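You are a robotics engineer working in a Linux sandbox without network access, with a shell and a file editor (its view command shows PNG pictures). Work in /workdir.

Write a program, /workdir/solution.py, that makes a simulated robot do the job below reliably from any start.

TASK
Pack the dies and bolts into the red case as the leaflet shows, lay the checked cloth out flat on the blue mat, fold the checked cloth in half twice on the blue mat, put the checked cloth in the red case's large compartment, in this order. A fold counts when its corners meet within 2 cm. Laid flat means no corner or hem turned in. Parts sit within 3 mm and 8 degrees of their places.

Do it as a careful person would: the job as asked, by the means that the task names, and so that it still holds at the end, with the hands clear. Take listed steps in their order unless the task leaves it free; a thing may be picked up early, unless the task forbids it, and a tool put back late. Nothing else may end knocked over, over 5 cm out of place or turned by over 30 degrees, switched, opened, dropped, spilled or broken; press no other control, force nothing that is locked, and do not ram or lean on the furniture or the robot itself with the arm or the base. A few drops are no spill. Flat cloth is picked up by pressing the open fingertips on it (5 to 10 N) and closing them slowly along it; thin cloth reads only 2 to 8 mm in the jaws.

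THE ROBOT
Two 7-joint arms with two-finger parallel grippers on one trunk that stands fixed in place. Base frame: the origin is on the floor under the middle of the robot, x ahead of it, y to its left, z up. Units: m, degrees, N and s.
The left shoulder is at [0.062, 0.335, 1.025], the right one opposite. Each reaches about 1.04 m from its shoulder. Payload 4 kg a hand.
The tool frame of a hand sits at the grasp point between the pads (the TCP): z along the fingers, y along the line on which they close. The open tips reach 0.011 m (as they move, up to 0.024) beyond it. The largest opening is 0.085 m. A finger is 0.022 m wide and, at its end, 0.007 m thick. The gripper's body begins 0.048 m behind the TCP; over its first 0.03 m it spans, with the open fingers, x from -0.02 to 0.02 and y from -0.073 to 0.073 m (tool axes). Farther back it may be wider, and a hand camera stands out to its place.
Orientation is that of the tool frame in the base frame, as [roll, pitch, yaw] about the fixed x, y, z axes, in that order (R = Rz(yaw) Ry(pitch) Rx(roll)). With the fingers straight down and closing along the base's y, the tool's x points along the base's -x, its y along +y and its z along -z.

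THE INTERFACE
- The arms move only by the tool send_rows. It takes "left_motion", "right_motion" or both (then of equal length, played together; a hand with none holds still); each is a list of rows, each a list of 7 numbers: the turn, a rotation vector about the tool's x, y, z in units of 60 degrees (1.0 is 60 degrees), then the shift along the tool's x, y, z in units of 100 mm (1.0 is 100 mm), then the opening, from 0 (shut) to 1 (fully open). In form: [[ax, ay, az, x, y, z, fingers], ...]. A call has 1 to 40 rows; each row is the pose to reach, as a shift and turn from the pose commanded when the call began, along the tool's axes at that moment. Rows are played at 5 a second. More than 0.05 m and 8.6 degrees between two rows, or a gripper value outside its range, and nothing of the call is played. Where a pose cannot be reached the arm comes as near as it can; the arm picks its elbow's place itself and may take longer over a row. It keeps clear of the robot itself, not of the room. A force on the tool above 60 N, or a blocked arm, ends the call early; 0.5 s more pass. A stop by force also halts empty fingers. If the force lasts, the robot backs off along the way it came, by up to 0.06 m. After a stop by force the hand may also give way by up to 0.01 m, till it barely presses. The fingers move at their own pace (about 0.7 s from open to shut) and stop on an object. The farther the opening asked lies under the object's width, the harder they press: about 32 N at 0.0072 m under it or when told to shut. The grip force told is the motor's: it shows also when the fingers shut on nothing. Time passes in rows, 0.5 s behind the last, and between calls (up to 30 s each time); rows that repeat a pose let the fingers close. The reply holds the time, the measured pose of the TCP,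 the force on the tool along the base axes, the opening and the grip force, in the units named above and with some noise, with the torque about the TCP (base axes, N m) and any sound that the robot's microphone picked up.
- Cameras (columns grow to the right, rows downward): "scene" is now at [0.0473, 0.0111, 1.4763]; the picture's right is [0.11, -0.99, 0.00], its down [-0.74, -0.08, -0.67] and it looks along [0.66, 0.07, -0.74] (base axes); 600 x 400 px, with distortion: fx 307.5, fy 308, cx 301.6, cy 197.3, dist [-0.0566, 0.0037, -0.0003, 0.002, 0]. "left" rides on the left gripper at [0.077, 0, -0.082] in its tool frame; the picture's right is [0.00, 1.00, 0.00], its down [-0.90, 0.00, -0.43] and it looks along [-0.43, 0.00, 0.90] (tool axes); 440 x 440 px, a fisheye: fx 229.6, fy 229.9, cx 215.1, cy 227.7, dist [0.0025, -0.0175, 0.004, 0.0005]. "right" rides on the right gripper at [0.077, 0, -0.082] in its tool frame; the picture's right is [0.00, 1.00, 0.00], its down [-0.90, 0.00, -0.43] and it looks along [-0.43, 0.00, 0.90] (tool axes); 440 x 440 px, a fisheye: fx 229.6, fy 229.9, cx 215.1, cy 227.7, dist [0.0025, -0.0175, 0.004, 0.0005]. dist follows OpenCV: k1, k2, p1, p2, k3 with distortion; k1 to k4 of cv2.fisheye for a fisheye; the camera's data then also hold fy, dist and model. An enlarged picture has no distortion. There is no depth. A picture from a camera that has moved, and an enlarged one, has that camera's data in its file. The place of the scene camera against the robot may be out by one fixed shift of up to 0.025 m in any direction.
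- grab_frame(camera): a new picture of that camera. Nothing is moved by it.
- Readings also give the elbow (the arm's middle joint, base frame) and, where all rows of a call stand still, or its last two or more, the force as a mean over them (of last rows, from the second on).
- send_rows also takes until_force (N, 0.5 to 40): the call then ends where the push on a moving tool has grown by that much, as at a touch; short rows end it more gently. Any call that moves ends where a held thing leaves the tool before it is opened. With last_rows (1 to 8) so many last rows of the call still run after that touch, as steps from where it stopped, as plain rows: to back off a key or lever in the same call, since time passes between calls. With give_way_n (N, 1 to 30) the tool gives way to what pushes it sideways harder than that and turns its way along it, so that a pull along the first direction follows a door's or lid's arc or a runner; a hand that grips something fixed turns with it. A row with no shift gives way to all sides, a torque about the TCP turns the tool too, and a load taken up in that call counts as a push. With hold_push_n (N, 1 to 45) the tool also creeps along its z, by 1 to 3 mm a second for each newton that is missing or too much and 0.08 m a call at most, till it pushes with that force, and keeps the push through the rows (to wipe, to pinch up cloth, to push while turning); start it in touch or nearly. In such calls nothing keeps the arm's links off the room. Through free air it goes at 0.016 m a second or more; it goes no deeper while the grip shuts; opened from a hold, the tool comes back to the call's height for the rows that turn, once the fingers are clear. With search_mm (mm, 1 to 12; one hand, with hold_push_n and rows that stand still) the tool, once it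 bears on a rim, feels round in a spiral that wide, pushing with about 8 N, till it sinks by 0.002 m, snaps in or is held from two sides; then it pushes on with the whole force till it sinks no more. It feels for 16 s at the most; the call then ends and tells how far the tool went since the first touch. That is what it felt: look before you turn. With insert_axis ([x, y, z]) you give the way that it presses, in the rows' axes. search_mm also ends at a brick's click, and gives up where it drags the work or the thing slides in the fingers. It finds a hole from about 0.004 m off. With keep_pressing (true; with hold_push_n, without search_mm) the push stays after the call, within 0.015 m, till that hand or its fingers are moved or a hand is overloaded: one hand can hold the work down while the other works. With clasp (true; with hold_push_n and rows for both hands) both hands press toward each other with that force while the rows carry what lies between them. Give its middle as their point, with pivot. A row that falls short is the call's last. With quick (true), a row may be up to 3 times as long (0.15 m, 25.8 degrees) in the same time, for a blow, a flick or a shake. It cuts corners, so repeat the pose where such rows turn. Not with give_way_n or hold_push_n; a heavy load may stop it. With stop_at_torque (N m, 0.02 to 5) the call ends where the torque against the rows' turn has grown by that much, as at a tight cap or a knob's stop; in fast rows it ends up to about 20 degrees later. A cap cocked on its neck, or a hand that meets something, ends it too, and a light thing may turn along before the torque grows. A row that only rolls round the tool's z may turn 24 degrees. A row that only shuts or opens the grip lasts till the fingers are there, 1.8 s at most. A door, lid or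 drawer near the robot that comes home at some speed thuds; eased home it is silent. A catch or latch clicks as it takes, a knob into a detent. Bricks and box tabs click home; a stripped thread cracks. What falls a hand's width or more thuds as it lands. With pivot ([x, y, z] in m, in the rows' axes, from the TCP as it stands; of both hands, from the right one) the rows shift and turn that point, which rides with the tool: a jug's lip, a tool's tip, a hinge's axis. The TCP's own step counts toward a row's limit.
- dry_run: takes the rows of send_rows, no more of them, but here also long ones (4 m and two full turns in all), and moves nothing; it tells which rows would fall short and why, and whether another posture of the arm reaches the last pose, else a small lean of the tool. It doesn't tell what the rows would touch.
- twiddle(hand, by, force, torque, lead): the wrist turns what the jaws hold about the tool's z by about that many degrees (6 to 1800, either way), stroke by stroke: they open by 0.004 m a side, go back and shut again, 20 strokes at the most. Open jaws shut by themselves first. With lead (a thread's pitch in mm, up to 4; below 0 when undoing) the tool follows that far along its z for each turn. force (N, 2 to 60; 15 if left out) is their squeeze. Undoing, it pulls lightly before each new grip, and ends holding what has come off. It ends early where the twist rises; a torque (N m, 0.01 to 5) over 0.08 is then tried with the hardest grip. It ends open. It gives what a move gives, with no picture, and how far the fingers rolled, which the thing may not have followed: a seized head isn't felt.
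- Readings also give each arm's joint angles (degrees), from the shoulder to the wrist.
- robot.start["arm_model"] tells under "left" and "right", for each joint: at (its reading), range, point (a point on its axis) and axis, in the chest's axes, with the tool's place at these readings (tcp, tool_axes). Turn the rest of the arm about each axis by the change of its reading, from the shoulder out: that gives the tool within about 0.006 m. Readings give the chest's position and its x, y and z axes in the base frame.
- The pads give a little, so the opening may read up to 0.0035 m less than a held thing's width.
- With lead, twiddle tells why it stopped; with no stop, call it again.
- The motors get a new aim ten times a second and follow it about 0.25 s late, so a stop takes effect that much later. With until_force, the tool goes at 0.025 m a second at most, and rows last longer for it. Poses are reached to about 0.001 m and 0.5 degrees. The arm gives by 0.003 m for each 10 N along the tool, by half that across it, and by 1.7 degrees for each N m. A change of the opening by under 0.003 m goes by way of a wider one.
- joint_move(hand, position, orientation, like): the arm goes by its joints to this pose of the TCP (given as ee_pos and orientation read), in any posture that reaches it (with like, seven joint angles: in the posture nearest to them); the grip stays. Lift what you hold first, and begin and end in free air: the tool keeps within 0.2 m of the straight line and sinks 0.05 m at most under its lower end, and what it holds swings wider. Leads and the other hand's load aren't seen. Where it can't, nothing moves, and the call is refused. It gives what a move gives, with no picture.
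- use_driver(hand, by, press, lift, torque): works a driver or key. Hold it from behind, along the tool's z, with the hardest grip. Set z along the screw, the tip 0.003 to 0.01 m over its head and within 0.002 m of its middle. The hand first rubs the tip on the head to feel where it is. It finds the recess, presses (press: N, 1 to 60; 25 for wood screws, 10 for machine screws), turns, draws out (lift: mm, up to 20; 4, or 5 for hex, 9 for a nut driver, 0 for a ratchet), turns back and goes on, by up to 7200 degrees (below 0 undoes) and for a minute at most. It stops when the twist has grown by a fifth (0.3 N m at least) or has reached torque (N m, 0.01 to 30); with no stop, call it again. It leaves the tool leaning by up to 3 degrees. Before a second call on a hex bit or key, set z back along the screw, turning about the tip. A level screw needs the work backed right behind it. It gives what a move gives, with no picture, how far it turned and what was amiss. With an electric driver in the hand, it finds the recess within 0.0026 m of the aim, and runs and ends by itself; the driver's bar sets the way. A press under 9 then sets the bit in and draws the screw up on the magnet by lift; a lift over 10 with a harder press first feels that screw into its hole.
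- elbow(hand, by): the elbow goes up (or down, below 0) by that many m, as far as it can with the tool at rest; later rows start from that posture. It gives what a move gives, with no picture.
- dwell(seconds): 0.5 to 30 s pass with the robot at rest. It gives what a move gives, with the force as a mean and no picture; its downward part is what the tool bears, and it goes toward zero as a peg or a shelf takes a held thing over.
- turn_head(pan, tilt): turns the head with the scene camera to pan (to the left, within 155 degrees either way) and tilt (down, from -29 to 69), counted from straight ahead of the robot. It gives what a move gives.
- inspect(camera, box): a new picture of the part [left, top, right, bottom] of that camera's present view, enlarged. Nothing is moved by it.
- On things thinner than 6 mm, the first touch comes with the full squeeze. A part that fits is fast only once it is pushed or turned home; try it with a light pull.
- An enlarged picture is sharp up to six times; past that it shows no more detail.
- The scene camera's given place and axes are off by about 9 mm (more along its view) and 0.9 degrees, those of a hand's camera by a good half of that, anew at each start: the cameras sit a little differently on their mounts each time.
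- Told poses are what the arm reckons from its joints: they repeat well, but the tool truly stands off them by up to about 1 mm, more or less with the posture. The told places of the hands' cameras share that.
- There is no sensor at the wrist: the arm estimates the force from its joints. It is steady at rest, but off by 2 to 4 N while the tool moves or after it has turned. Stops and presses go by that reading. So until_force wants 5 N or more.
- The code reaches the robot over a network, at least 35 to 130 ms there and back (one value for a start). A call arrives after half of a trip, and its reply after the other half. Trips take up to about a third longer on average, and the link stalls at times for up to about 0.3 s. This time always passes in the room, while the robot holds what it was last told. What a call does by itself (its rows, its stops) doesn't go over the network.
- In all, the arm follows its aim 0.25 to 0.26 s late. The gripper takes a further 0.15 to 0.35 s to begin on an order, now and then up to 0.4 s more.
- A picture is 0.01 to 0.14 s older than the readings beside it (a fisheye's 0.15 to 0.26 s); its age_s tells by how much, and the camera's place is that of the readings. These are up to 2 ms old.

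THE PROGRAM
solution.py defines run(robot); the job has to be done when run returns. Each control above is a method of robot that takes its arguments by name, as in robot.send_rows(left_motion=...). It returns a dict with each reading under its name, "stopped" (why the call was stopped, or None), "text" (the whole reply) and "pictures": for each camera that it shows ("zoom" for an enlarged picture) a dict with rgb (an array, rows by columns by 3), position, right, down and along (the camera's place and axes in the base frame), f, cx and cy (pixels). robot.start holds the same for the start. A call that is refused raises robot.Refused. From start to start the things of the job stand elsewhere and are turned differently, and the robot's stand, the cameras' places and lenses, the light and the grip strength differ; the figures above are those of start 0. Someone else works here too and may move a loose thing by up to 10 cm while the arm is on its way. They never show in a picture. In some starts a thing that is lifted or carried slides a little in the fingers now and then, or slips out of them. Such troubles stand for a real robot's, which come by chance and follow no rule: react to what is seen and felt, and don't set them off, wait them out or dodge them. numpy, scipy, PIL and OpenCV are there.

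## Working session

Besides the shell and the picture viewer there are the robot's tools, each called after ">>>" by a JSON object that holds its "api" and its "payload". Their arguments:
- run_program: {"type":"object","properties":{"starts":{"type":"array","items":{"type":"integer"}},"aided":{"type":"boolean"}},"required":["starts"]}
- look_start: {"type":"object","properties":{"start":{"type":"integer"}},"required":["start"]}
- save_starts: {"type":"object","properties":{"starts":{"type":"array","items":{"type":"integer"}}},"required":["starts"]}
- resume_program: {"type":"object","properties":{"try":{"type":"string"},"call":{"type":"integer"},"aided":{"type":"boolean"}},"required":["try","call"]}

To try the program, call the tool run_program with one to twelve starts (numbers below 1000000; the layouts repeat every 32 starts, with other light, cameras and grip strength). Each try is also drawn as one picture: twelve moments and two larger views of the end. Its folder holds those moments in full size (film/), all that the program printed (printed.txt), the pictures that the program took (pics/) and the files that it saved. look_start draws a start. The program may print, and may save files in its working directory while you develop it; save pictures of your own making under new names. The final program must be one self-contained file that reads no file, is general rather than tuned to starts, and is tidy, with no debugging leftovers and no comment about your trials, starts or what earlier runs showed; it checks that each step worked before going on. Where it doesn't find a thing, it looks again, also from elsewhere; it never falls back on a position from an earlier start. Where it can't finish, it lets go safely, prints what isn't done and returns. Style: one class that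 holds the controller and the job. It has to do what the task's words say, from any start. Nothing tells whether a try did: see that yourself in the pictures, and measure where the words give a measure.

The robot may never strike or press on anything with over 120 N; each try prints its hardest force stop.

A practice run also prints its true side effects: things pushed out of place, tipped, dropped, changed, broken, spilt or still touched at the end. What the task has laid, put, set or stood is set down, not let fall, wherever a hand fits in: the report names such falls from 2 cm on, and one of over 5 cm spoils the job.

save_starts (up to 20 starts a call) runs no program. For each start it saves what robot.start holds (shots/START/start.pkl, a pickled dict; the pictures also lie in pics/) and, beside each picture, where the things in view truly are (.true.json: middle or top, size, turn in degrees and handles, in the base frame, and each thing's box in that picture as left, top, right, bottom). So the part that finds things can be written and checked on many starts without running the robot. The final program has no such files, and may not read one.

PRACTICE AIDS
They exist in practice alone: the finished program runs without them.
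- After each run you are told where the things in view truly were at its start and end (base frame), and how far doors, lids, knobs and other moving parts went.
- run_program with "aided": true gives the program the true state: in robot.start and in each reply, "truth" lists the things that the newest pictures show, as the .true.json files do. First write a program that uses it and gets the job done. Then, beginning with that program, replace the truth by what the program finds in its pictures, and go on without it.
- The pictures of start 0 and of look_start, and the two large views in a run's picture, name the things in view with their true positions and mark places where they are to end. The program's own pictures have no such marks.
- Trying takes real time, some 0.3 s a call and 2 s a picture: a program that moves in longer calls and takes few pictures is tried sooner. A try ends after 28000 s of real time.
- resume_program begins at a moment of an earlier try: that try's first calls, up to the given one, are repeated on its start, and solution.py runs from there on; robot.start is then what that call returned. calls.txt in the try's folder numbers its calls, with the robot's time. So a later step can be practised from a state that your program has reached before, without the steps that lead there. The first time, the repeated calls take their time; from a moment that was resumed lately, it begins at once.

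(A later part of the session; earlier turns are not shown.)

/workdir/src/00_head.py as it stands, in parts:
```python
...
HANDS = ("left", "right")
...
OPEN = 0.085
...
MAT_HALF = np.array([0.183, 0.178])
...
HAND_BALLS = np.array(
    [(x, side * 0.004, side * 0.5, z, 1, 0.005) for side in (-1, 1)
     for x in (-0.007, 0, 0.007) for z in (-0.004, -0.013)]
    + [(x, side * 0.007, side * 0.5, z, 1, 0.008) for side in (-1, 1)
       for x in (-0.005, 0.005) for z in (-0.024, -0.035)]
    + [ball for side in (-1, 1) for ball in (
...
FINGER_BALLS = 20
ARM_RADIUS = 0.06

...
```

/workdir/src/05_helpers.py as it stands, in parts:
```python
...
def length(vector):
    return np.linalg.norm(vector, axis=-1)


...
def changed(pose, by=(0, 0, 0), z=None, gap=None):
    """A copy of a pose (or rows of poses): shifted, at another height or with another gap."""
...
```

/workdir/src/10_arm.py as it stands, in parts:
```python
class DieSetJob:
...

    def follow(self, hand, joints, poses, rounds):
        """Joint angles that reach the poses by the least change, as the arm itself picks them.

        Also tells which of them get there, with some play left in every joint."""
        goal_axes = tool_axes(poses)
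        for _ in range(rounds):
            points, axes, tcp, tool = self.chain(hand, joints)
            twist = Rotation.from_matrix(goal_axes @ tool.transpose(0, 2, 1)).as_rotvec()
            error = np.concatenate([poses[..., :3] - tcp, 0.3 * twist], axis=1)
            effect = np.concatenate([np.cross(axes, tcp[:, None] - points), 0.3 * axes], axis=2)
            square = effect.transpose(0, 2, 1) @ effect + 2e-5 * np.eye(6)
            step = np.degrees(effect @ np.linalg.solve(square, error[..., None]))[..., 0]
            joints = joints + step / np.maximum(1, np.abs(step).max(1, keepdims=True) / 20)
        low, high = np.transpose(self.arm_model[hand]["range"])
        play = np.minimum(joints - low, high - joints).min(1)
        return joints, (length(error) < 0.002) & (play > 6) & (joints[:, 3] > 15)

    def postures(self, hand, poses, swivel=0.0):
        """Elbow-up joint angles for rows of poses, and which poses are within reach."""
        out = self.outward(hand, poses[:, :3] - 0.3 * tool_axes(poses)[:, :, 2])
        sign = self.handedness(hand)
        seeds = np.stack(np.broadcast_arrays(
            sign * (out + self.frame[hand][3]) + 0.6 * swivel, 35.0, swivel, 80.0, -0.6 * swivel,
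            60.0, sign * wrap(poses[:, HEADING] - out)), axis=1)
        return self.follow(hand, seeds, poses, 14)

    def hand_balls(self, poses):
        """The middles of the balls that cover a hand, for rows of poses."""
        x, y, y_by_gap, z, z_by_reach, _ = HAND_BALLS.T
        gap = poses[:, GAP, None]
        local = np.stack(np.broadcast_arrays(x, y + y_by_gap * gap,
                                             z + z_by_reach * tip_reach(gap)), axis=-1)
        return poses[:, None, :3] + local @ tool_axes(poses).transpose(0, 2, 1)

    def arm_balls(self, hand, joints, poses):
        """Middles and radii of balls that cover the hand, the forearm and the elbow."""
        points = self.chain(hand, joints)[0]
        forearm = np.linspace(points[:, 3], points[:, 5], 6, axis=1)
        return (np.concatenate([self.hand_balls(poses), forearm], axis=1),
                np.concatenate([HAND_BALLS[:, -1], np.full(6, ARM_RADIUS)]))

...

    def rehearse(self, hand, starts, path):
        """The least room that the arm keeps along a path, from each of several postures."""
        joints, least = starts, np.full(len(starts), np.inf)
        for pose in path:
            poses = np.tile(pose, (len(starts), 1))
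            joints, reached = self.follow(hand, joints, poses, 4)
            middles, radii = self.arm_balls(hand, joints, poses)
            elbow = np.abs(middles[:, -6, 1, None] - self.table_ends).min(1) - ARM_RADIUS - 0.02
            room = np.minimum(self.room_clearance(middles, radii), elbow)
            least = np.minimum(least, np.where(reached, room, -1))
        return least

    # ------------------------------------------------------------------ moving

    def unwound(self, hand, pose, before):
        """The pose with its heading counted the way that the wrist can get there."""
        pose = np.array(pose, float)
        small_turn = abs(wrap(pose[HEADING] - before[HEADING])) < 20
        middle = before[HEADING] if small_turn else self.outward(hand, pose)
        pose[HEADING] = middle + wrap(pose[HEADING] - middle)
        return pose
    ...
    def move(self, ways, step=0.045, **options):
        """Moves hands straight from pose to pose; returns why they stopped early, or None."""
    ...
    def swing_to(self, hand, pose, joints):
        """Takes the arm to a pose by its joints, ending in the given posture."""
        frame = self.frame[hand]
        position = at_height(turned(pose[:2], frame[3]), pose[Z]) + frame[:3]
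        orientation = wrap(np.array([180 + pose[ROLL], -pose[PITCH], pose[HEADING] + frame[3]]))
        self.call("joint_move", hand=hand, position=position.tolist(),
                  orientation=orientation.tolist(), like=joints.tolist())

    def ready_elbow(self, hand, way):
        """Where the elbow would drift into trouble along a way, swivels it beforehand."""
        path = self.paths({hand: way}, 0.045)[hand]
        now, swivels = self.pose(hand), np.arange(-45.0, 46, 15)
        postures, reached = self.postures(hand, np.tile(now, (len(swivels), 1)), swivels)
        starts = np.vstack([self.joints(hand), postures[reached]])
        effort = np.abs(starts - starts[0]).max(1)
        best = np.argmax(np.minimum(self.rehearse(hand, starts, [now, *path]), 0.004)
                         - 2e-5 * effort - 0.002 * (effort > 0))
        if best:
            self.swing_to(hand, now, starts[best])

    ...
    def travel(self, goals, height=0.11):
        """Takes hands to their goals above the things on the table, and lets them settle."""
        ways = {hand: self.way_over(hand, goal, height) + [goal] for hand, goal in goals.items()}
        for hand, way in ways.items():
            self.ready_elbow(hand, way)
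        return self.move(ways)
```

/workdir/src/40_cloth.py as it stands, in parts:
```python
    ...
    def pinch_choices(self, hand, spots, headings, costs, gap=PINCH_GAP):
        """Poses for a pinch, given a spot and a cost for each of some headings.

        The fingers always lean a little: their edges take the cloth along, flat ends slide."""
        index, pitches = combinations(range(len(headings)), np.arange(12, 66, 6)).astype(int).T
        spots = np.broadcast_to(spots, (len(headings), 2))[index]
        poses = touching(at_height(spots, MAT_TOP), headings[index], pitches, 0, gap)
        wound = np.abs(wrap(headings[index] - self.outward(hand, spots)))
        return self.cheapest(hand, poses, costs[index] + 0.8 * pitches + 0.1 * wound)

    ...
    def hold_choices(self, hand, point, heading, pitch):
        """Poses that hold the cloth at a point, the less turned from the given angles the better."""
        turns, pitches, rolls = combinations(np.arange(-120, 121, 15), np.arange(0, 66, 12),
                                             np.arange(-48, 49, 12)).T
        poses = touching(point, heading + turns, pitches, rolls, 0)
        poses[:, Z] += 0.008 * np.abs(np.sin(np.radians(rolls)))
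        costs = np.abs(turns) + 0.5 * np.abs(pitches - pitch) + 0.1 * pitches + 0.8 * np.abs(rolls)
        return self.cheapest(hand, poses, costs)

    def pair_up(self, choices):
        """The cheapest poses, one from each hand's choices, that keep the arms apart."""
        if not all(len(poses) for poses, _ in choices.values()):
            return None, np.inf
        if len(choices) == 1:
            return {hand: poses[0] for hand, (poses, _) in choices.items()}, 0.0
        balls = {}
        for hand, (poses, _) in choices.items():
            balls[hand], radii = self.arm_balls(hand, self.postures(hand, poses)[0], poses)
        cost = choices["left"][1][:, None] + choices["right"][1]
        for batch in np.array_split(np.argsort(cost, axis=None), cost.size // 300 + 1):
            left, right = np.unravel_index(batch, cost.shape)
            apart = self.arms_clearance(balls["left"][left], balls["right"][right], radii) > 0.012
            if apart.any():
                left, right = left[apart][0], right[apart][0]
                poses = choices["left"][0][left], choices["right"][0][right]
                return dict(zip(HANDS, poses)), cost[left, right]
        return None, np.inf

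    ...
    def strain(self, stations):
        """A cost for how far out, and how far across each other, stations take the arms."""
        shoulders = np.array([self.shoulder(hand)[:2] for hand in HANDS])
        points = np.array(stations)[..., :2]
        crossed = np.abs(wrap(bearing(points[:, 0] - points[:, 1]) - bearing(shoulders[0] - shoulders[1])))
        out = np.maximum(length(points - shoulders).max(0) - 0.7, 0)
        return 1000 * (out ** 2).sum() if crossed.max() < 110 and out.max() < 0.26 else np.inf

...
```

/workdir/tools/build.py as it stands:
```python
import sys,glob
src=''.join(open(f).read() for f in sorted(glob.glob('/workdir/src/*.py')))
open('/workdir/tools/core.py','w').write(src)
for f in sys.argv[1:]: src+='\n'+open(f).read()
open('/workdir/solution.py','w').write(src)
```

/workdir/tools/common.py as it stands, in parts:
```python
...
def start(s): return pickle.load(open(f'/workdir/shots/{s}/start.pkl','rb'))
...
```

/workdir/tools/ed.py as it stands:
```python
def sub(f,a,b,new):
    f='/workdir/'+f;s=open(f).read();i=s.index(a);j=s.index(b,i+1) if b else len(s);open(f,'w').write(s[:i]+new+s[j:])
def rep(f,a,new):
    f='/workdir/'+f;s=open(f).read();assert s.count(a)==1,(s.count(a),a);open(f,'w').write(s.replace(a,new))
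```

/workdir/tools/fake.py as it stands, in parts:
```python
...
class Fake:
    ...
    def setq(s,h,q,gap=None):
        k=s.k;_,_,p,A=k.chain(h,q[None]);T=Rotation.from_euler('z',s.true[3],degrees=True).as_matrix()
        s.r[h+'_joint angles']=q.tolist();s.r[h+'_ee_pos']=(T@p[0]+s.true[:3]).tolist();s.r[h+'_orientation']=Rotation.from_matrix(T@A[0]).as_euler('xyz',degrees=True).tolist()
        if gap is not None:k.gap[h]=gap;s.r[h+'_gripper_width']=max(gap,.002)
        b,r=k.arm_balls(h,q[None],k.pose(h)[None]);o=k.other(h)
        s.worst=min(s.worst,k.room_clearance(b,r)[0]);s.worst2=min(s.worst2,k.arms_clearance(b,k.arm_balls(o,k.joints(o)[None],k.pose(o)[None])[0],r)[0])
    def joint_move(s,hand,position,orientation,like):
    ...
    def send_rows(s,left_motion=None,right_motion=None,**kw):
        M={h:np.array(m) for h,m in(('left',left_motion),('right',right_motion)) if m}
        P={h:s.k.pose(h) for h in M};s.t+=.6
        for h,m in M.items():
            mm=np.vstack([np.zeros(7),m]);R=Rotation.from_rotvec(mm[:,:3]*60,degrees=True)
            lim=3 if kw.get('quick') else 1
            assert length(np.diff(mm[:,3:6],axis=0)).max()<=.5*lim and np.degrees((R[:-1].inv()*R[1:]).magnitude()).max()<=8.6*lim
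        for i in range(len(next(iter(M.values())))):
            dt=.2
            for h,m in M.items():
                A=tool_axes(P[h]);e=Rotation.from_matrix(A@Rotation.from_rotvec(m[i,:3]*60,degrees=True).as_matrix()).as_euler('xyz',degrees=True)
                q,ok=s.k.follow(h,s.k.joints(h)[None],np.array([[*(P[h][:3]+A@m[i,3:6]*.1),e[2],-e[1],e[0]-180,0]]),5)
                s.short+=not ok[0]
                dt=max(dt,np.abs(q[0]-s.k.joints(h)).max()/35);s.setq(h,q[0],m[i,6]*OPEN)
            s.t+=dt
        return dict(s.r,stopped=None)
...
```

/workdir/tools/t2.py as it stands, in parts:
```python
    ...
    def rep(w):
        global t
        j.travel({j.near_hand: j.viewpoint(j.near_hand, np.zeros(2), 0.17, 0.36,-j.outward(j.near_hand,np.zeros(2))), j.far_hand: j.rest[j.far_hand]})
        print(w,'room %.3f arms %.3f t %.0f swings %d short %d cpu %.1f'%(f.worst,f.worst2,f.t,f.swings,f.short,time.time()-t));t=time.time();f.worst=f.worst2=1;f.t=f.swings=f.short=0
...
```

```bash
cd /workdir && python3 - <<'EOF'
import sys; sys.path.insert(0,'tools')
from ed import *
sub('src/10_arm.py','    def rehearse','    # ------------------------------------------------------------------ moving','''    def sweep(self, hand, joints, path):
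        """From each of several postures: the arm's balls along a path, and the least room left."""
        swept, least = [], np.full(len(joints), np.inf)
        for pose in path:
            poses = np.tile(pose, (len(joints), 1))
            joints, reached = self.follow(hand, joints, poses, 3)
            swept.append(self.arm_balls(hand, joints, poses))
            elbow = np.abs(swept[-1][:, -6, Y, None] - self.table_ends).min(1) - ARM_RADII[-6] - 0.02
            room = np.minimum(self.room_clearance(swept[-1]), elbow)
            least = np.minimum(least, np.where(reached, room, -0.1))
        return np.array(swept), least

    def rehearse(self, ways):
        """The postures in which the arms best set out on their ways, and the room they then keep.

        An elbow drifts as its hand moves, so it may have to be swivelled beforehand."""
        paths, swivels = self.paths(ways, 0.045), np.arange(-45.0, 46, 15)
        starts, swept, merits = [], [], []
        for hand in HANDS:
            now = self.pose(hand)
            postures, reached = self.postures(hand, np.tile(now, (len(swivels), 1)), swivels)
            starts.append(np.vstack([self.joints(hand), postures[reached & (hand in ways)]]))
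            effort = np.abs(starts[-1] - starts[-1][0]).max(1)
            balls, room = self.sweep(hand, starts[-1], paths.get(hand, [now]))
            swept.append(balls)
            merits.append(np.minimum(room, 0.004) - 2e-5 * effort - 0.002 * (effort > 0))
        apart = self.arms_clearance(swept[0][:, :, None], swept[1][:, None]).min(0)
        merit = merits[0][:, None] + merits[1] + np.minimum(apart, 0.004)
        best = np.unravel_index(np.argmax(merit), merit.shape)
        return merit[best], {hand: joints[index] for hand, joints, index in zip(HANDS, starts, best) if index}

''')
sub('src/10_arm.py','    def ready_elbow',None,'''    def go(self, *alternatives, step=0.045):
        """Moves hands along the first of some alternative ways that leaves room, or else the best."""
        rehearsed = []
        for ways in alternatives:
            rehearsed.append((*self.rehearse(ways), ways))
            if rehearsed[-1][0] > 0.011:
                break
        _, postures, ways = max(rehearsed, key=lambda result: result[0])
        for hand, joints in postures.items():
            self.swing_to(hand, self.pose(hand), joints)
        return self.move(ways, step)

    def travel(self, goals, height=0.11):
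        """Takes hands to their goals above the things on the table, together or in turn."""
        def way(hand, waits):
            now, goal = self.pose(hand), goals[hand]
            up, over = (changed(pose, z=max(pose[Z], height)) for pose in (now, goal))
            return [up, *{None: [], True: [up], False: [over]}[waits], over, goal, goal]

        in_turn = [{hand: way(hand, hand == last) for hand in goals} for last in goals]
        return self.go({hand: way(hand, None) for hand in goals}, *in_turn[:2 * len(goals) - 2])

''')
rep('src/10_arm.py','''        """Middles and radii of balls that cover the hand, the forearm and the elbow."""''','''        """The middles of the balls that cover the hand, and the forearm from the elbow on."""''')
sub('src/10_arm.py','        return (np.concatenate([self.hand_balls(poses), forearm]','    def sweep','''        return np.concatenate([self.hand_balls(poses), forearm], axis=1)

    def room_clearance(self, balls):
        """Room left to walls at the table's ends, to the table, and to the leaflet's stand."""
        x, y, z = np.moveaxis(balls, -1, 0)
        sides = np.minimum(y - self.table_ends[0], self.table_ends[1] - y)
        behind = MAT_HALF[0] + 0.04 + 0.45 * z - x
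        return np.minimum((np.minimum(sides, behind) - ARM_RADII).min(-1),
                          (z - ARM_RADII + 0.012)[..., FINGER_BALLS:].min(-1))

    def arms_clearance(self, balls, others):
        """Room left between two arms, each given by the middles of its balls."""
        radii = ARM_RADII[FINGER_BALLS:]
        gaps = length(balls[..., FINGER_BALLS:, None, :] - others[..., None, FINGER_BALLS:, :])
        return (gaps - radii[:, None] - radii).min((-1, -2))

    def usable(self, hand, poses, margin=0.012):
        """Which of the poses the hand can take, clear of the room and with a well-bent wrist."""
        joints, reached = self.postures(hand, poses)
        clear = self.room_clearance(self.arm_balls(hand, joints, poses)) > margin
        bent = (joints[:, 3] > 30) & (joints[:, 5] > 12)
        return reached & clear & bent & (np.abs(joints[:, 6]) < 158)

''')
rep('src/00_head.py','ARM_RADIUS = 0.06','ARM_RADII = np.concatenate([HAND_BALLS[:, -1], np.full(6, 0.06)])')
f='src/40_cloth.py'
rep(f,'''        balls = {}
        for hand, (poses, _) in choices.items():
            balls[hand], radii = self.arm_balls(hand, self.postures(hand, poses)[0], poses)
''','''        balls = {hand: self.arm_balls(hand, self.postures(hand, poses)[0], poses)
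                 for hand, (poses, _) in choices.items()}
''')
rep(f,'balls["right"][right], radii)','balls["right"][right])')
rep(f,'''        for hand, way in ways.items():
            self.ready_elbow(hand, way)
        if self.move(ways, step) and''','''        if self.go(ways, step=step) and''')
rep(f,'np.arange(12, 66, 6)).astype','np.r_[-24:-11:6, 12:66:6]).astype')
rep(f,'costs[index] + 0.8 * pitches','costs[index] + 0.8 * np.abs(pitches)')
rep(f,'np.arange(0, 66, 12),','np.arange(-24, 66, 12),')
rep(f,'+ 0.1 * pitches + 0.8','+ 0.8')
rep(f,'        return 1000 * (out ** 2).sum() if crossed.max() < 110 and out.max() < 0.26 else np.inf','''        if crossed.max() > 110 or out.max() > 0.26:
            return np.inf
        return 1000 * (out ** 2).sum() + 2 * max(crossed.max() - 45, 0)''')
s=open('tools/fake.py').read()
s=s.replace('b,r=k.arm_balls','b=k.arm_balls').replace('room_clearance(b,r)','room_clearance(b)').replace('k.pose(o)[None])[0],r)[0]','k.pose(o)[None]))[0]').replace('s.setq(h,q[0],m[i,6]*OPEN)','s.setq(h,q[0],m[i,6]*OPEN)')
open('tools/fake.py','w').write(s)
EOF
python3 tools/build.py exp/dev.py exp/e10.py; cd tools; python3 t2.py 0 1 3 24 2>&1 | cut -c1-200; python3 -c "
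from common import *
print(start(0)['arm_model']['left']['range'])"
```

```text
===== 0
start room 0.048 arms 0.157 t 47 swings 2 short 0 cpu 0.1
trail room 0.052 arms 0.308 t 16 swings 0 short 0 cpu 0.5
    PAIR 0.7 133.86 90 [[0.03, 0.01], [-0.13, -0.1]] [[34.99, 12.0], [34.99, 12.0]]
    SPAN 0.19 [0.0, 0.0]
spread1 room 0.041 arms 0.016 t 20 swings 0 short 0 cpu 1.6
    PAIR 1.0 124.79 90 [[-0.14, 0.12], [-0.13, -0.12]] [[270.15, 12.0], [90.15, 12.0]]
    SPAN 0.22 [0.0, 0.0]
spread2 room 0.053 arms 0.024 t 21 swings 0 short 0 cpu 1.8
    FOLD 33.31 0.0 [[-0.03, 0.12], [-0.03, -0.12]] [[270.0, 12.0], [90.0, 12.0]] [[-0.01, 0.12, 0.01], [-0.01, -0.12, 0.01]]
fold1 room 0.053 arms 0.046 t 20 swings 0 short 0 cpu 2.1
!! the arms cannot reach the crease
fold2 room 0.235 arms 0.386 t 1 swings 0 short 0 cpu 0.1
===== 1
start room 0.074 arms 0.137 t 48 swings 3 short 0 cpu 0.1
trail room 0.046 arms 0.385 t 16 swings 0 short 0 cpu 0.4
    PAIR 0.7 134.44 0 [[0.03, 0.01], [-0.13, -0.1]] [[34.99, -12.0], [34.99, 18.0]]
    SPAN 0.19 [0.0, 0.0]
spread1 room 0.052 arms 0.081 t 20 swings 0 short 0 cpu 1.6
    PAIR 1.0 115.48 0 [[0.08, -0.11], [-0.15, -0.11]] [[0.0, -12.0], [0.0, 12.0]]
    SPAN 0.22 [0.0, 0.0]
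spread2 room 0.052 arms 0.082 t 19 swings 0 short 0 cpu 1.5
    FOLD 96.96 90.0 [[0.09, -0.0], [-0.15, -0.0]] [[360.0, 12.0], [0.0, 18.0]] [[-0.01, 0.12, 0.01], [-0.01, -0.12, 0.01]]
fold1 room 0.032 arms 0.071 t 24 swings 0 short 0 cpu 2.7
    FOLD 49.33 0.15 [[-0.01, -0.0], [-0.11, -0.0]] [[359.85, -12.0], [-0.15, 24.0]] [[-0.01, -0.1, 0.01], [-0.11, -0.1, 0.01]]
fold2 room 0.051 arms 0.012 t 18 swings 0 short 0 cpu 2.0
===== 3
start room 0.078 arms 0.209 t 49 swings 2 short 0 cpu 0.2
trail room 0.049 arms 0.272 t 18 swings 0 short 0 cpu 0.4
    PAIR 0.7 205.17 180 [[-0.14, -0.1], [0.03, 0.01]] [[4.99, 24.0], [-325.01, -12.0]]
    SPAN 0.19 [0.0, 0.0]
spread1 room 0.048 arms 0.051 t 20 swings 0 short 0 cpu 1.5
    PAIR 1.0 102.63 180 [[-0.15, 0.1], [0.09, 0.1]] [[360.0, 12.0], [0.0, 12.0]]
    SPAN 0.22 [0.0, 0.0]
spread2 room 0.053 arms 0.005 t 19 swings 0 short 0 cpu 1.4
    FOLD 97.14 -90.0 [[-0.15, -0.0], [0.09, -0.0]] [[360.0, 18.0], [360.0, 12.0]] [[-0.01, 0.12, 0.01], [-0.01, -0.12, 0.01]]
fold1 room 0.032 arms 0.049 t 23 swings 0 short 0 cpu 2.0
    FOLD 49.61 0.15 [[-0.11, -0.0], [-0.01, -0.0]] [[359.85, 24.0], [359.85, -12.0]] [[-0.11, -0.1, 0.01], [-0.01, -0.1, 0.01]]
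fold2 room 0.048 arms 0.016 t 18 swings 0 short 0 cpu 1.2
===== 24
start room 0.051 arms 0.192 t 46 swings 2 short 0 cpu 0.1
trail room 0.052 arms 0.421 t 16 swings 0 short 0 cpu 0.5
    PAIR 0.7 139.72 90 [[0.03, 0.01], [-0.13, -0.1]] [[34.99, 12.0], [34.99, 12.0]]
    SPAN 0.19 [0.0, 0.0]
spread1 room 0.041 arms 0.005 t 21 swings 0 short 0 cpu 2.3
    PAIR 1.0 134.23 90 [[-0.14, 0.12], [-0.13, -0.12]] [[270.15, -12.0], [90.15, 12.0]]
    SPAN 0.22 [0.0, 0.0]
spread2 room 0.052 arms 0.012 t 20 swings 0 short 0 cpu 2.3
    FOLD 33.49 0.0 [[-0.03, 0.12], [-0.03, -0.12]] [[270.0, 12.0], [90.0, 12.0]] [[-0.01, 0.12, 0.01], [-0.01, -0.12, 0.01]]
fold1 room 0.053 arms 0.046 t 20 swings 0 short 0 cpu 2.8
    FOLD 71.16 0.15 [[-0.01, -0.0], [-0.11, -0.0]] [[359.85, 12.0], [-0.15, 42.0]] [[-0.01, -0.1, 0.01], [-0.11, -0.1, 0.01]]
fold2 room 0.044 arms 0.000 t 20 swings 0 short 0 cpu 1.6
[[-175.0, 175.0], [-126.0, 126.0], [-175.0, 175.0], [2.0, 145.0], [-175.0, 175.0], [-117.0, 117.0], [-175.0, 175.0]]
```

```bash
cd /workdir && python3 - <<'EOF'
import sys; sys.path.insert(0,'tools')
from ed import *
f='src/10_arm.py'
rep(f,'def follow(self, hand, joints, poses, rounds):','def follow(self, hand, joints, poses, rounds, swivels=True):')
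rep(f,'            square = effect','            effect[:, 2] *= swivels\n            square = effect')
rep(f,'return self.follow(hand, seeds, poses, 14)','return self.follow(hand, seeds, poses, 14, swivels=False)')
EOF
python3 tools/build.py exp/dev.py exp/e10.py; cd tools; python3 t2.py 0 1 3 24 2>&1 | grep -v -E "SPAN|PAIR" | cut -c1-200
```

```text
===== 0
start room 0.048 arms 0.153 t 51 swings 2 short 0 cpu 0.4
trail room 0.052 arms 0.308 t 16 swings 0 short 0 cpu 1.3
spread1 room 0.041 arms 0.006 t 21 swings 0 short 0 cpu 1.6
spread2 room 0.053 arms 0.024 t 21 swings 0 short 0 cpu 1.8
    FOLD 33.31 0.0 [[-0.03, 0.12], [-0.03, -0.12]] [[270.0, 12.0], [90.0, 12.0]] [[-0.01, 0.12, 0.01], [-0.01, -0.12, 0.01]]
fold1 room 0.053 arms 0.046 t 20 swings 0 short 0 cpu 2.5
    FOLD 74.92 0.15 [[-0.01, -0.0], [-0.11, -0.0]] [[359.85, 12.0], [-0.15, 42.0]] [[-0.01, -0.1, 0.01], [-0.11, -0.1, 0.01]]
fold2 room 0.044 arms 0.001 t 23 swings 2 short 0 cpu 1.4
===== 1
start room 0.074 arms 0.137 t 49 swings 3 short 0 cpu 0.1
trail room 0.046 arms 0.385 t 16 swings 0 short 0 cpu 0.4
spread1 room 0.052 arms 0.041 t 20 swings 0 short 0 cpu 1.7
spread2 room 0.052 arms 0.081 t 20 swings 0 short 0 cpu 1.4
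    FOLD 96.96 90.0 [[0.09, -0.0], [-0.15, -0.0]] [[360.0, 12.0], [0.0, 18.0]] [[-0.01, 0.12, 0.01], [-0.01, -0.12, 0.01]]
fold1 room 0.032 arms 0.071 t 24 swings 0 short 0 cpu 1.6
    FOLD 49.33 0.15 [[-0.01, -0.0], [-0.11, -0.0]] [[359.85, -12.0], [-0.15, 24.0]] [[-0.01, -0.1, 0.01], [-0.11, -0.1, 0.01]]
fold2 room 0.051 arms 0.012 t 18 swings 0 short 0 cpu 1.2
===== 3
start room 0.078 arms 0.209 t 49 swings 2 short 0 cpu 0.2
trail room 0.049 arms 0.272 t 18 swings 0 short 0 cpu 0.6
spread1 room 0.048 arms 0.045 t 20 swings 0 short 0 cpu 1.5
spread2 room 0.053 arms 0.005 t 19 swings 0 short 0 cpu 1.3
    FOLD 97.14 -90.0 [[-0.15, -0.0], [0.09, -0.0]] [[360.0, 18.0], [360.0, 12.0]] [[-0.01, 0.12, 0.01], [-0.01, -0.12, 0.01]]
fold1 room 0.032 arms 0.049 t 23 swings 0 short 0 cpu 2.0
    FOLD 49.61 0.15 [[-0.11, -0.0], [-0.01, -0.0]] [[359.85, 24.0], [359.85, -12.0]] [[-0.11, -0.1, 0.01], [-0.01, -0.1, 0.01]]
fold2 room 0.048 arms 0.016 t 18 swings 0 short 0 cpu 1.1
===== 24
start room 0.052 arms 0.192 t 46 swings 2 short 0 cpu 0.1
trail room 0.052 arms 0.421 t 16 swings 0 short 0 cpu 0.4
spread1 room 0.041 arms 0.004 t 21 swings 0 short 0 cpu 1.5
spread2 room 0.052 arms 0.010 t 20 swings 0 short 0 cpu 1.7
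    FOLD 33.49 0.0 [[-0.03, 0.12], [-0.03, -0.12]] [[270.0, 12.0], [90.0, 12.0]] [[-0.01, 0.12, 0.01], [-0.01, -0.12, 0.01]]
fold1 room 0.053 arms 0.046 t 20 swings 0 short 0 cpu 2.2
    FOLD 71.16 0.15 [[-0.01, -0.0], [-0.11, -0.0]] [[359.85, 12.0], [-0.15, 42.0]] [[-0.01, -0.1, 0.01], [-0.11, -0.1, 0.01]]
fold2 room 0.043 arms 0.020 t 23 swings 1 short 0 cpu 1.2
```

>>> {"api": "run_program", "payload": {"starts": [0,1,3,4,6,8,11,13,15,17], "aided": true}}

```text
start 0: the program ran to its end; ended at 122 s after 40 calls; force stops 0; side effects: dc cloth is still touched; picture: runs/015_start0/film.png
truly, at the start (base frame, m): small socket die middle [0.655, 0.152, 0.753], turned -171.0 degrees; small spigot die middle [0.769, 0.407, 0.751], turned -178.0 degrees; medium socket die middle [0.614, 0.371, 0.752], turned 76.0 degrees; medium spigot die middle [0.58, 0.109, 0.754], turned -173.0 degrees; large socket die middle [0.651, 0.44, 0.753], turned 52.0 degrees; large spigot die middle [0.711, 0.267, 0.753], turned -32.0 degrees; die bolt middle [0.615, 0.31, 0.761], turned -170.0 degrees; die bolt middle [0.56, 0.465, 0.761], turned -113.0 degrees; checked cloth middle [0.848, 0.345, 0.755], its own corners [[0.811, 0.43, 0.741], [0.884, 0.404, 0.746], [0.824, 0.227, 0.743], [0.753, 0.369, 0.742]], 31% lying open; blue mat top [0.697, 0.06, 0.742], turned -90.0 degrees; red case's large compartment top [0.629, -0.245, 0.744], turned -90.0 degrees
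truly, at the end (base frame, m): small socket die middle [0.519, 0.339, 0.751], turned -169.0 degrees; medium socket die middle [0.614, 0.371, 0.752], turned 76.0 degrees; medium spigot die middle [0.581, 0.112, 0.754], turned -177.0 degrees; large socket die middle [0.651, 0.44, 0.753], turned 52.0 degrees; large spigot die middle [0.711, 0.267, 0.753], turned -32.0 degrees; die bolt middle [0.615, 0.31, 0.761], turned -170.0 degrees; die bolt middle [0.56, 0.465, 0.761], turned -113.0 degrees; checked cloth middle [0.654, 0.009, 0.751], its own corners [[0.734, 0.008, 0.747], [0.716, 0.079, 0.743], [0.694, 0.101, 0.743], [0.574, 0.04, 0.754]], 21% lying open; blue mat top [0.697, 0.06, 0.742], turned -90.0 degrees; red case's large compartment top [0.629, -0.245, 0.744], turned -90.0 degrees; red die case middle [0.692, -0.245, 0.752], turned -90.0 degrees; leaflet middle [1.022, 0.085, 0.873], turned -85.0 degrees
EXC

start 1: the program ran to its end; ended at 64 s after 26 calls; force stops 0; side effects: dc cloth is still touched; picture: runs/015_start1/film.png
truly, at the start (base frame, m): small socket die middle [0.167, 0.716, 0.751], turned -154.0 degrees; small spigot die middle [0.481, 0.532, 0.753], turned 2.0 degrees; medium socket die middle [0.358, 0.434, 0.754], turned 153.0 degrees; medium spigot die middle [0.104, 0.66, 0.752], turned 18.0 degrees; large socket die middle [0.258, 0.803, 0.753], turned 177.0 degrees; large spigot die middle [0.2, 0.635, 0.753], turned -6.0 degrees; die bolt middle [0.233, 0.566, 0.761], turned 160.0 degrees; die bolt middle [0.391, 0.56, 0.763], turned -30.0 degrees; checked cloth middle [0.35, 0.816, 0.755], its own corners [[0.283, 0.87, 0.746], [0.345, 0.889, 0.745], [0.389, 0.705, 0.741], [0.277, 0.795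, 0.768]], 28% lying open; blue mat top [0.486, 0.5, 0.742], turned -45.0 degrees; red case's large compartment top [0.653, 0.236, 0.744], turned -45.0 degrees
truly, at the end (base frame, m): small socket die middle [0.167, 0.716, 0.751], turned -154.0 degrees; small spigot die middle [0.463, 0.543, 0.753], turned 74.0 degrees; medium socket die middle [0.358, 0.434, 0.754], turned 153.0 degrees; medium spigot die middle [0.104, 0.66, 0.752], turned 18.0 degrees; large socket die middle [0.258, 0.803, 0.753], turned 177.0 degrees; large spigot die middle [0.2, 0.635, 0.753], turned -6.0 degrees; die bolt middle [0.233, 0.566, 0.761], turned 160.0 degrees; die bolt middle [0.391, 0.56, 0.763], turned -30.0 degrees; checked cloth middle [0.348, 0.818, 0.755], its own corners [[0.283, 0.87, 0.746], [0.345, 0.889, 0.745], [0.389, 0.705, 0.741], [0.277, 0.795, 0.767]], 26% lying open; blue mat top [0.486, 0.5, 0.742], turned -45.0 degrees; red case's large compartment top [0.653, 0.236, 0.744], turned -45.0 degrees; leaflet middle [0.698, 0.784, 0.873], turned -26.0 degrees
EXC

start 3: the program ran to its end; ended at 345 s after 102 calls; force stops 1, the hardest at 60 N; side effects: none; picture: runs/015_start3/film.png
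truly, at the start (base frame, m): small socket die middle [0.595, -0.172, 0.751], turned 19.0 degrees; small spigot die middle [0.677, -0.402, 0.753], turned -65.0 degrees; medium socket die middle [0.712, -0.081, 0.752], turned -159.0 degrees; medium spigot die middle [0.572, -0.36, 0.754], turned 55.0 degrees; large socket die middle [0.49, -0.336, 0.755], turned -139.0 degrees; large spigot die middle [0.645, -0.203, 0.753], turned -49.0 degrees; die bolt middle [0.696, -0.169, 0.761], turned 50.0 degrees; die bolt middle [0.654, -0.267, 0.761], turned 162.0 degrees; checked cloth middle [0.81, -0.406, 0.758], its own corners [[0.845, -0.317, 0.749], [0.862, -0.386, 0.743], [0.704, -0.448, 0.743], [0.797, -0.326, 0.741]], 30% lying open; blue mat top [0.535, -0.45, 0.742], turned -135.0 degrees; red case's large compartment top [0.272, -0.618, 0.744], turned -135.0 degrees; red die case middle [0.316, -0.663, 0.752], turned -135.0 degrees
truly, at the end (base frame, m): small socket die middle [0.583, -0.178, 0.751], turned 16.0 degrees; small spigot die middle [0.634, -0.097, 0.751], turned -65.0 degrees; medium socket die middle [0.687, -0.09, 0.752], turned -172.0 degrees; medium spigot die middle [0.611, -0.168, 0.752], turned 28.0 degrees; large socket die middle [0.725, -0.159, 0.753], turned -96.0 degrees; large spigot die middle [0.645, -0.203, 0.753], turned -49.0 degrees; die bolt middle [0.681, -0.182, 0.745], turned -59.0 degrees; die bolt middle [0.654, -0.267, 0.761], turned 162.0 degrees; checked cloth middle [0.536, -0.424, 0.744], its own corners [[0.522, -0.254, 0.743], [0.684, -0.453, 0.743], [0.543, -0.607, 0.743], [0.352, -0.422, 0.743]], 89% lying open; blue mat top [0.535, -0.45, 0.742], turned -135.0 degrees; red case's large compartment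 top [0.272, -0.618, 0.744], turned -135.0 degrees; leaflet middle [0.753, -0.76, 0.873], turned -125.0 degrees; red die case middle [0.316, -0.663, 0.752], turned -135.0 degrees
EXC

start 4: the program ran to its end; ended at 226 s after 72 calls; force stops 1, the hardest at 60 N; side effects: dc cloth is still touched; picture: runs/015_start4/film.png
truly, at the start (base frame, m): small socket die middle [0.692, 0.46, 0.751], turned -163.0 degrees; small spigot die middle [0.568, 0.158, 0.753], turned 110.0 degrees; medium socket die middle [0.516, 0.31, 0.752], turned 93.0 degrees; medium spigot die middle [0.736, 0.265, 0.752], turned -91.0 degrees; large socket die middle [0.615, 0.418, 0.753], turned -166.0 degrees; large spigot die middle [0.609, 0.29, 0.753], turned 169.0 degrees; die bolt middle [0.552, 0.371, 0.761], turned 34.0 degrees; die bolt middle [0.74, 0.352, 0.761], turned -72.0 degrees; checked cloth middle [0.851, 0.351, 0.758], its own corners [[0.829, 0.436, 0.744], [0.881, 0.409, 0.743], [0.794, 0.253, 0.741], [0.768, 0.373, 0.741]], 27% lying open; blue mat top [0.697, 0.06, 0.742], turned -90.0 degrees; red case's large compartment top [0.629, -0.245, 0.744], turned -90.0 degrees
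truly, at the end (base frame, m): small socket die middle [0.692, 0.46, 0.751], turned -163.0 degrees; small spigot die middle [0.568, 0.158, 0.753], turned 110.0 degrees; medium socket die middle [0.516, 0.31, 0.752], turned 93.0 degrees; medium spigot die middle [0.736, 0.265, 0.752], turned -91.0 degrees; large socket die middle [0.615, 0.422, 0.753], turned -165.0 degrees; large spigot die middle [0.609, 0.29, 0.753], turned 169.0 degrees; die bolt middle [0.552, 0.371, 0.761], turned 34.0 degrees; die bolt middle [0.74, 0.352, 0.761], turned -72.0 degrees; checked cloth middle [0.394, -0.505, 0.634], its own corners [[0.4, -0.48, 0.728], [0.378, -0.459, 0.596], [0.423, -0.451, 0.476], [0.354, -0.486, 0.579]], 11% lying open; blue mat top [0.697, 0.06, 0.742], turned -90.0 degrees; red case's large compartment top [0.629, -0.245, 0.744], turned -90.0 degrees; red die case middle [0.692, -0.245, 0.752], turned -90.0 degrees
EXC

start 6: the program ran to its end; ended at 318 s after 97 calls; force stops 0; side effects: none; picture: runs/015_start6/film.png
truly, at the start (base frame, m): small socket die middle [0.722, 0.443, 0.751], turned 168.0 degrees; small spigot die middle [0.577, 0.434, 0.751], turned -90.0 degrees; medium socket die middle [0.576, 0.377, 0.752], turned -79.0 degrees; medium spigot die middle [0.619, 0.32, 0.752], turned 58.0 degrees; large socket die middle [0.648, 0.075, 0.755], turned 160.0 degrees; large spigot die middle [0.517, 0.438, 0.753], turned -9.0 degrees; die bolt middle [0.701, 0.17, 0.763], turned 93.0 degrees; die bolt middle [0.759, 0.121, 0.763], turned -135.0 degrees; checked cloth middle [0.833, 0.269, 0.756], its own corners [[0.797, 0.354, 0.741], [0.881, 0.307, 0.741], [0.807, 0.159, 0.743], [0.749, 0.24, 0.743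]], 27% lying open; blue mat top [0.697, 0.06, 0.742], turned -90.0 degrees; red case's large compartment top [0.629, -0.245, 0.744], turned -90.0 degrees; red die case middle [0.692, -0.245, 0.752], turned -90.0 degrees
truly, at the end (base frame, m): small socket die middle [0.722, 0.443, 0.751], turned 168.0 degrees; small spigot die middle [0.577, 0.434, 0.751], turned -90.0 degrees; medium socket die middle [0.576, 0.377, 0.752], turned -79.0 degrees; medium spigot die middle [0.619, 0.32, 0.752], turned 58.0 degrees; large socket die middle [0.517, 0.294, 0.753], turned 161.0 degrees; large spigot die middle [0.517, 0.44, 0.753], turned -10.0 degrees; die bolt middle [0.699, 0.191, 0.747], turned 23.0 degrees; die bolt middle [0.74, 0.07, 0.747], turned 101.0 degrees; checked cloth middle [0.728, 0.057, 0.745], its own corners [[0.6, -0.076, 0.743], [0.601, 0.187, 0.743], [0.822, 0.188, 0.743], [0.813, -0.07, 0.743]], 89% lying open; blue mat top [0.697, 0.06, 0.742], turned -90.0 degrees; red case's large compartment top [0.629, -0.245, 0.744], turned -90.0 degrees; leaflet middle [1.026, 0.154, 0.873], turned -80.0 degrees; red die case middle [0.692, -0.245, 0.752], turned -90.0 degrees
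EXC

start 8: the program ran to its end; ended at 317 s after 100 calls; force stops 0; side effects: none; picture: runs/015_start8/film.png
truly, at the start (base frame, m): small socket die middle [0.734, 0.278, 0.751], turned 109.0 degrees; small spigot die middle [0.734, 0.376, 0.751], turned -92.0 degrees; medium socket die middle [0.53, 0.154, 0.754], turned 63.0 degrees; medium spigot die middle [0.585, 0.327, 0.752], turned -82.0 degrees; large socket die middle [0.542, 0.416, 0.753], turned -78.0 degrees; large spigot die middle [0.595, 0.264, 0.753], turned -47.0 degrees; die bolt middle [0.694, 0.078, 0.763], turned -99.0 degrees; die bolt middle [0.586, 0.165, 0.763], turned 38.0 degrees; checked cloth middle [0.852, 0.363, 0.758], its own corners [[0.833, 0.447, 0.747], [0.892, 0.416, 0.741], [0.783, 0.283, 0.741], [0.784, 0.425, 0.741]], 31% lying open; blue mat top [0.697, 0.06, 0.742], turned -90.0 degrees; red case's large compartment top [0.629, -0.245, 0.744], turned -90.0 degrees; red die case middle [0.692, -0.245, 0.752], turned -90.0 degrees
truly, at the end (base frame, m): small socket die middle [0.734, 0.278, 0.751], turned 109.0 degrees; small spigot die middle [0.734, 0.376, 0.751], turned -92.0 degrees; medium socket die middle [0.624, 0.374, 0.752], turned 64.0 degrees; medium spigot die middle [0.585, 0.327, 0.752], turned -82.0 degrees; large socket die middle [0.542, 0.416, 0.753], turned -78.0 degrees; large spigot die middle [0.517, 0.299, 0.753], turned -47.0 degrees; die bolt middle [0.664, 0.05, 0.747], turned 5.0 degrees; die bolt middle [0.558, 0.154, 0.747], turned 101.0 degrees; checked cloth middle [0.677, 0.06, 0.745], its own corners [[0.8, 0.187, 0.743], [0.594, 0.188, 0.743], [0.588, -0.07, 0.743], [0.801, -0.065, 0.743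]], 87% lying open; blue mat top [0.697, 0.06, 0.742], turned -90.0 degrees; red case's large compartment top [0.629, -0.245, 0.744], turned -90.0 degrees; red die case middle [0.692, -0.245, 0.752], turned -90.0 degrees
EXC

start 11: the program ran to its end; ended at 300 s after 93 calls; force stops 0; side effects: none; picture: runs/015_start11/film.png
truly, at the start (base frame, m): small socket die middle [0.759, 0.432, 0.751], turned 167.0 degrees; small spigot die middle [0.715, 0.318, 0.751], turned -101.0 degrees; medium socket die middle [0.543, 0.463, 0.752], turned 179.0 degrees; medium spigot die middle [0.541, 0.344, 0.752], turned -79.0 degrees; large socket die middle [0.539, 0.271, 0.753], turned -141.0 degrees; large spigot die middle [0.64, 0.285, 0.753], turned 165.0 degrees; die bolt middle [0.626, 0.083, 0.763], turned -18.0 degrees; die bolt middle [0.594, 0.374, 0.761], turned 136.0 degrees; checked cloth middle [0.849, 0.332, 0.757], its own corners [[0.819, 0.419, 0.747], [0.884, 0.385, 0.744], [0.815, 0.215, 0.743], [0.767, 0.356, 0.741]], 25% lying open; blue mat top [0.697, 0.06, 0.742], turned -90.0 degrees; red case's large compartment top [0.629, -0.245, 0.744], turned -90.0 degrees
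truly, at the end (base frame, m): small socket die middle [0.759, 0.432, 0.751], turned 167.0 degrees; small spigot die middle [0.715, 0.318, 0.751], turned -101.0 degrees; medium socket die middle [0.543, 0.463, 0.752], turned 179.0 degrees; medium spigot die middle [0.541, 0.344, 0.752], turned -79.0 degrees; large socket die middle [0.539, 0.271, 0.753], turned -141.0 degrees; large spigot die middle [0.64, 0.285, 0.753], turned 165.0 degrees; die bolt middle [0.572, 0.249, 0.761], turned 1.0 degrees; die bolt middle [0.594, 0.374, 0.761], turned 136.0 degrees; checked cloth middle [0.68, 0.041, 0.744], its own corners [[0.802, -0.085, 0.745], [0.599, -0.087, 0.748], [0.605, 0.174, 0.743], [0.799, 0.17, 0.743]], 85% lying open; blue mat top [0.697, 0.06, 0.742], turned -90.0 degrees; red case's large compartment top [0.629, -0.245, 0.744], turned -90.0 degrees; red die case middle [0.692, -0.245, 0.752], turned -90.0 degrees
EXC

start 13: the program ran to its end; ended at 308 s after 93 calls; force stops 0; side effects: none; picture: runs/015_start13/film.png
truly, at the start (base frame, m): small socket die middle [0.718, 0.28, 0.751], turned -117.0 degrees; small spigot die middle [0.524, 0.177, 0.753], turned 163.0 degrees; medium socket die middle [0.7, 0.427, 0.752], turned 37.0 degrees; medium spigot die middle [0.627, 0.376, 0.752], turned 6.0 degrees; large socket die middle [0.549, 0.444, 0.753], turned -61.0 degrees; large spigot die middle [0.598, 0.316, 0.753], turned -105.0 degrees; die bolt middle [0.543, 0.299, 0.761], turned -114.0 degrees; die bolt middle [0.563, 0.262, 0.761], turned -148.0 degrees; checked cloth middle [0.851, 0.309, 0.756], its own corners [[0.821, 0.393, 0.746], [0.887, 0.373, 0.745], [0.813, 0.199, 0.743], [0.759, 0.308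, 0.741]], 26% lying open; blue mat top [0.697, 0.06, 0.742], turned -90.0 degrees; red case's large compartment top [0.629, -0.245, 0.744], turned -90.0 degrees; red die case middle [0.692, -0.245, 0.752], turned -90.0 degrees
truly, at the end (base frame, m): small socket die middle [0.718, 0.28, 0.751], turned -117.0 degrees; small spigot die middle [0.566, 0.104, 0.753], turned 87.0 degrees; medium socket die middle [0.7, 0.427, 0.752], turned 37.0 degrees; medium spigot die middle [0.627, 0.376, 0.752], turned 6.0 degrees; large socket die middle [0.547, 0.449, 0.753], turned -57.0 degrees; large spigot die middle [0.598, 0.316, 0.753], turned -105.0 degrees; die bolt middle [0.543, 0.299, 0.761], turned -114.0 degrees; die bolt middle [0.563, 0.263, 0.761], turned -152.0 degrees; checked cloth middle [0.726, 0.064, 0.745], its own corners [[0.594, -0.064, 0.743], [0.798, -0.061, 0.744], [0.834, 0.196, 0.743], [0.609, 0.2, 0.743]], 87% lying open; blue mat top [0.697, 0.06, 0.742], turned -90.0 degrees; red case's large compartment top [0.629, -0.245, 0.744], turned -90.0 degrees; leaflet middle [1.036, -0.044, 0.873], turned -105.0 degrees; red die case middle [0.692, -0.245, 0.752], turned -90.0 degrees
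EXC

start 15: the program ran to its end; ended at 307 s after 94 calls; force stops 0; side effects: none; picture: runs/015_start15/film.png
truly, at the start (base frame, m): small socket die middle [0.695, 0.282, 0.751], turned 53.0 degrees; small spigot die middle [0.623, 0.41, 0.751], turned 45.0 degrees; medium socket die middle [0.623, 0.114, 0.754], turned -98.0 degrees; medium spigot die middle [0.63, 0.221, 0.754], turned -8.0 degrees; large socket die middle [0.521, 0.417, 0.753], turned -86.0 degrees; large spigot die middle [0.756, 0.429, 0.753], turned 34.0 degrees; die bolt middle [0.658, 0.454, 0.761], turned -129.0 degrees; die bolt middle [0.614, 0.357, 0.761], turned -71.0 degrees; checked cloth middle [0.842, 0.369, 0.756], its own corners [[0.801, 0.444, 0.743], [0.867, 0.427, 0.742], [0.807, 0.257, 0.741], [0.779, 0.409, 0.741]], 25% lying open; blue mat top [0.697, 0.06, 0.742], turned -90.0 degrees; red case's large compartment top [0.629, -0.245, 0.744], turned -90.0 degrees; red die case middle [0.692, -0.245, 0.752], turned -90.0 degrees
truly, at the end (base frame, m): small socket die middle [0.695, 0.282, 0.751], turned 53.0 degrees; small spigot die middle [0.623, 0.41, 0.751], turned 45.0 degrees; medium socket die middle [0.551, 0.105, 0.754], turned -86.0 degrees; medium spigot die middle [0.586, 0.299, 0.752], turned -10.0 degrees; large socket die middle [0.521, 0.417, 0.753], turned -86.0 degrees; large spigot die middle [0.756, 0.429, 0.753], turned 34.0 degrees; die bolt middle [0.658, 0.454, 0.761], turned -129.0 degrees; die bolt middle [0.614, 0.357, 0.761], turned -71.0 degrees; checked cloth middle [0.724, 0.061, 0.745], its own corners [[0.829, -0.067, 0.745], [0.801, 0.193, 0.743], [0.595, 0.186, 0.749], [0.604, -0.067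, 0.751]], 86% lying open; blue mat top [0.697, 0.06, 0.742], turned -90.0 degrees; red case's large compartment top [0.629, -0.245, 0.744], turned -90.0 degrees; leaflet middle [1.004, -0.001, 0.873], turned -94.0 degrees; red die case middle [0.692, -0.245, 0.752], turned -90.0 degrees
EXC

start 17: the program ran to its end; ended at 303 s after 94 calls; force stops 0; side effects: none; picture: runs/015_start17/film.png
truly, at the start (base frame, m): small socket die middle [0.732, 0.113, 0.753], turned -149.0 degrees; small spigot die middle [0.584, 0.303, 0.751], turned -8.0 degrees; medium socket die middle [0.556, 0.112, 0.754], turned -146.0 degrees; medium spigot die middle [0.613, 0.395, 0.752], turned 151.0 degrees; large socket die middle [0.646, 0.069, 0.755], turned -28.0 degrees; large spigot die middle [0.758, 0.417, 0.753], turned -90.0 degrees; die bolt middle [0.731, 0.352, 0.761], turned -8.0 degrees; die bolt middle [0.542, 0.352, 0.761], turned 88.0 degrees; checked cloth middle [0.855, 0.277, 0.759], its own corners [[0.825, 0.355, 0.743], [0.889, 0.315, 0.742], [0.801, 0.177, 0.743], [0.794, 0.302, 0.741]], 25% lying open; blue mat top [0.697, 0.06, 0.742], turned -90.0 degrees; red case's large compartment top [0.629, -0.245, 0.744], turned -90.0 degrees
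truly, at the end (base frame, m): small socket die middle [0.689, 0.163, 0.753], turned -149.0 degrees; small spigot die middle [0.584, 0.303, 0.751], turned -8.0 degrees; medium socket die middle [0.513, 0.299, 0.752], turned -146.0 degrees; medium spigot die middle [0.613, 0.395, 0.752], turned 151.0 degrees; large socket die middle [0.625, 0.339, 0.753], turned -28.0 degrees; large spigot die middle [0.758, 0.417, 0.753], turned -90.0 degrees; die bolt middle [0.731, 0.352, 0.761], turned -8.0 degrees; die bolt middle [0.542, 0.352, 0.761], turned 88.0 degrees; checked cloth middle [0.725, 0.056, 0.75], its own corners [[0.625, 0.179, 0.743], [0.801, 0.119, 0.746], [0.849, -0.018, 0.751], [0.666, -0.015, 0.743]], 64% lying open; blue mat top [0.697, 0.06, 0.742], turned -90.0 degrees; red case's large compartment top [0.629, -0.245, 0.744], turned -90.0 degrees; red die case middle [0.692, -0.245, 0.752], turned -90.0 degrees; leaflet middle [1.031, 0.051, 0.873], turned -89.0 degrees
EXC
```

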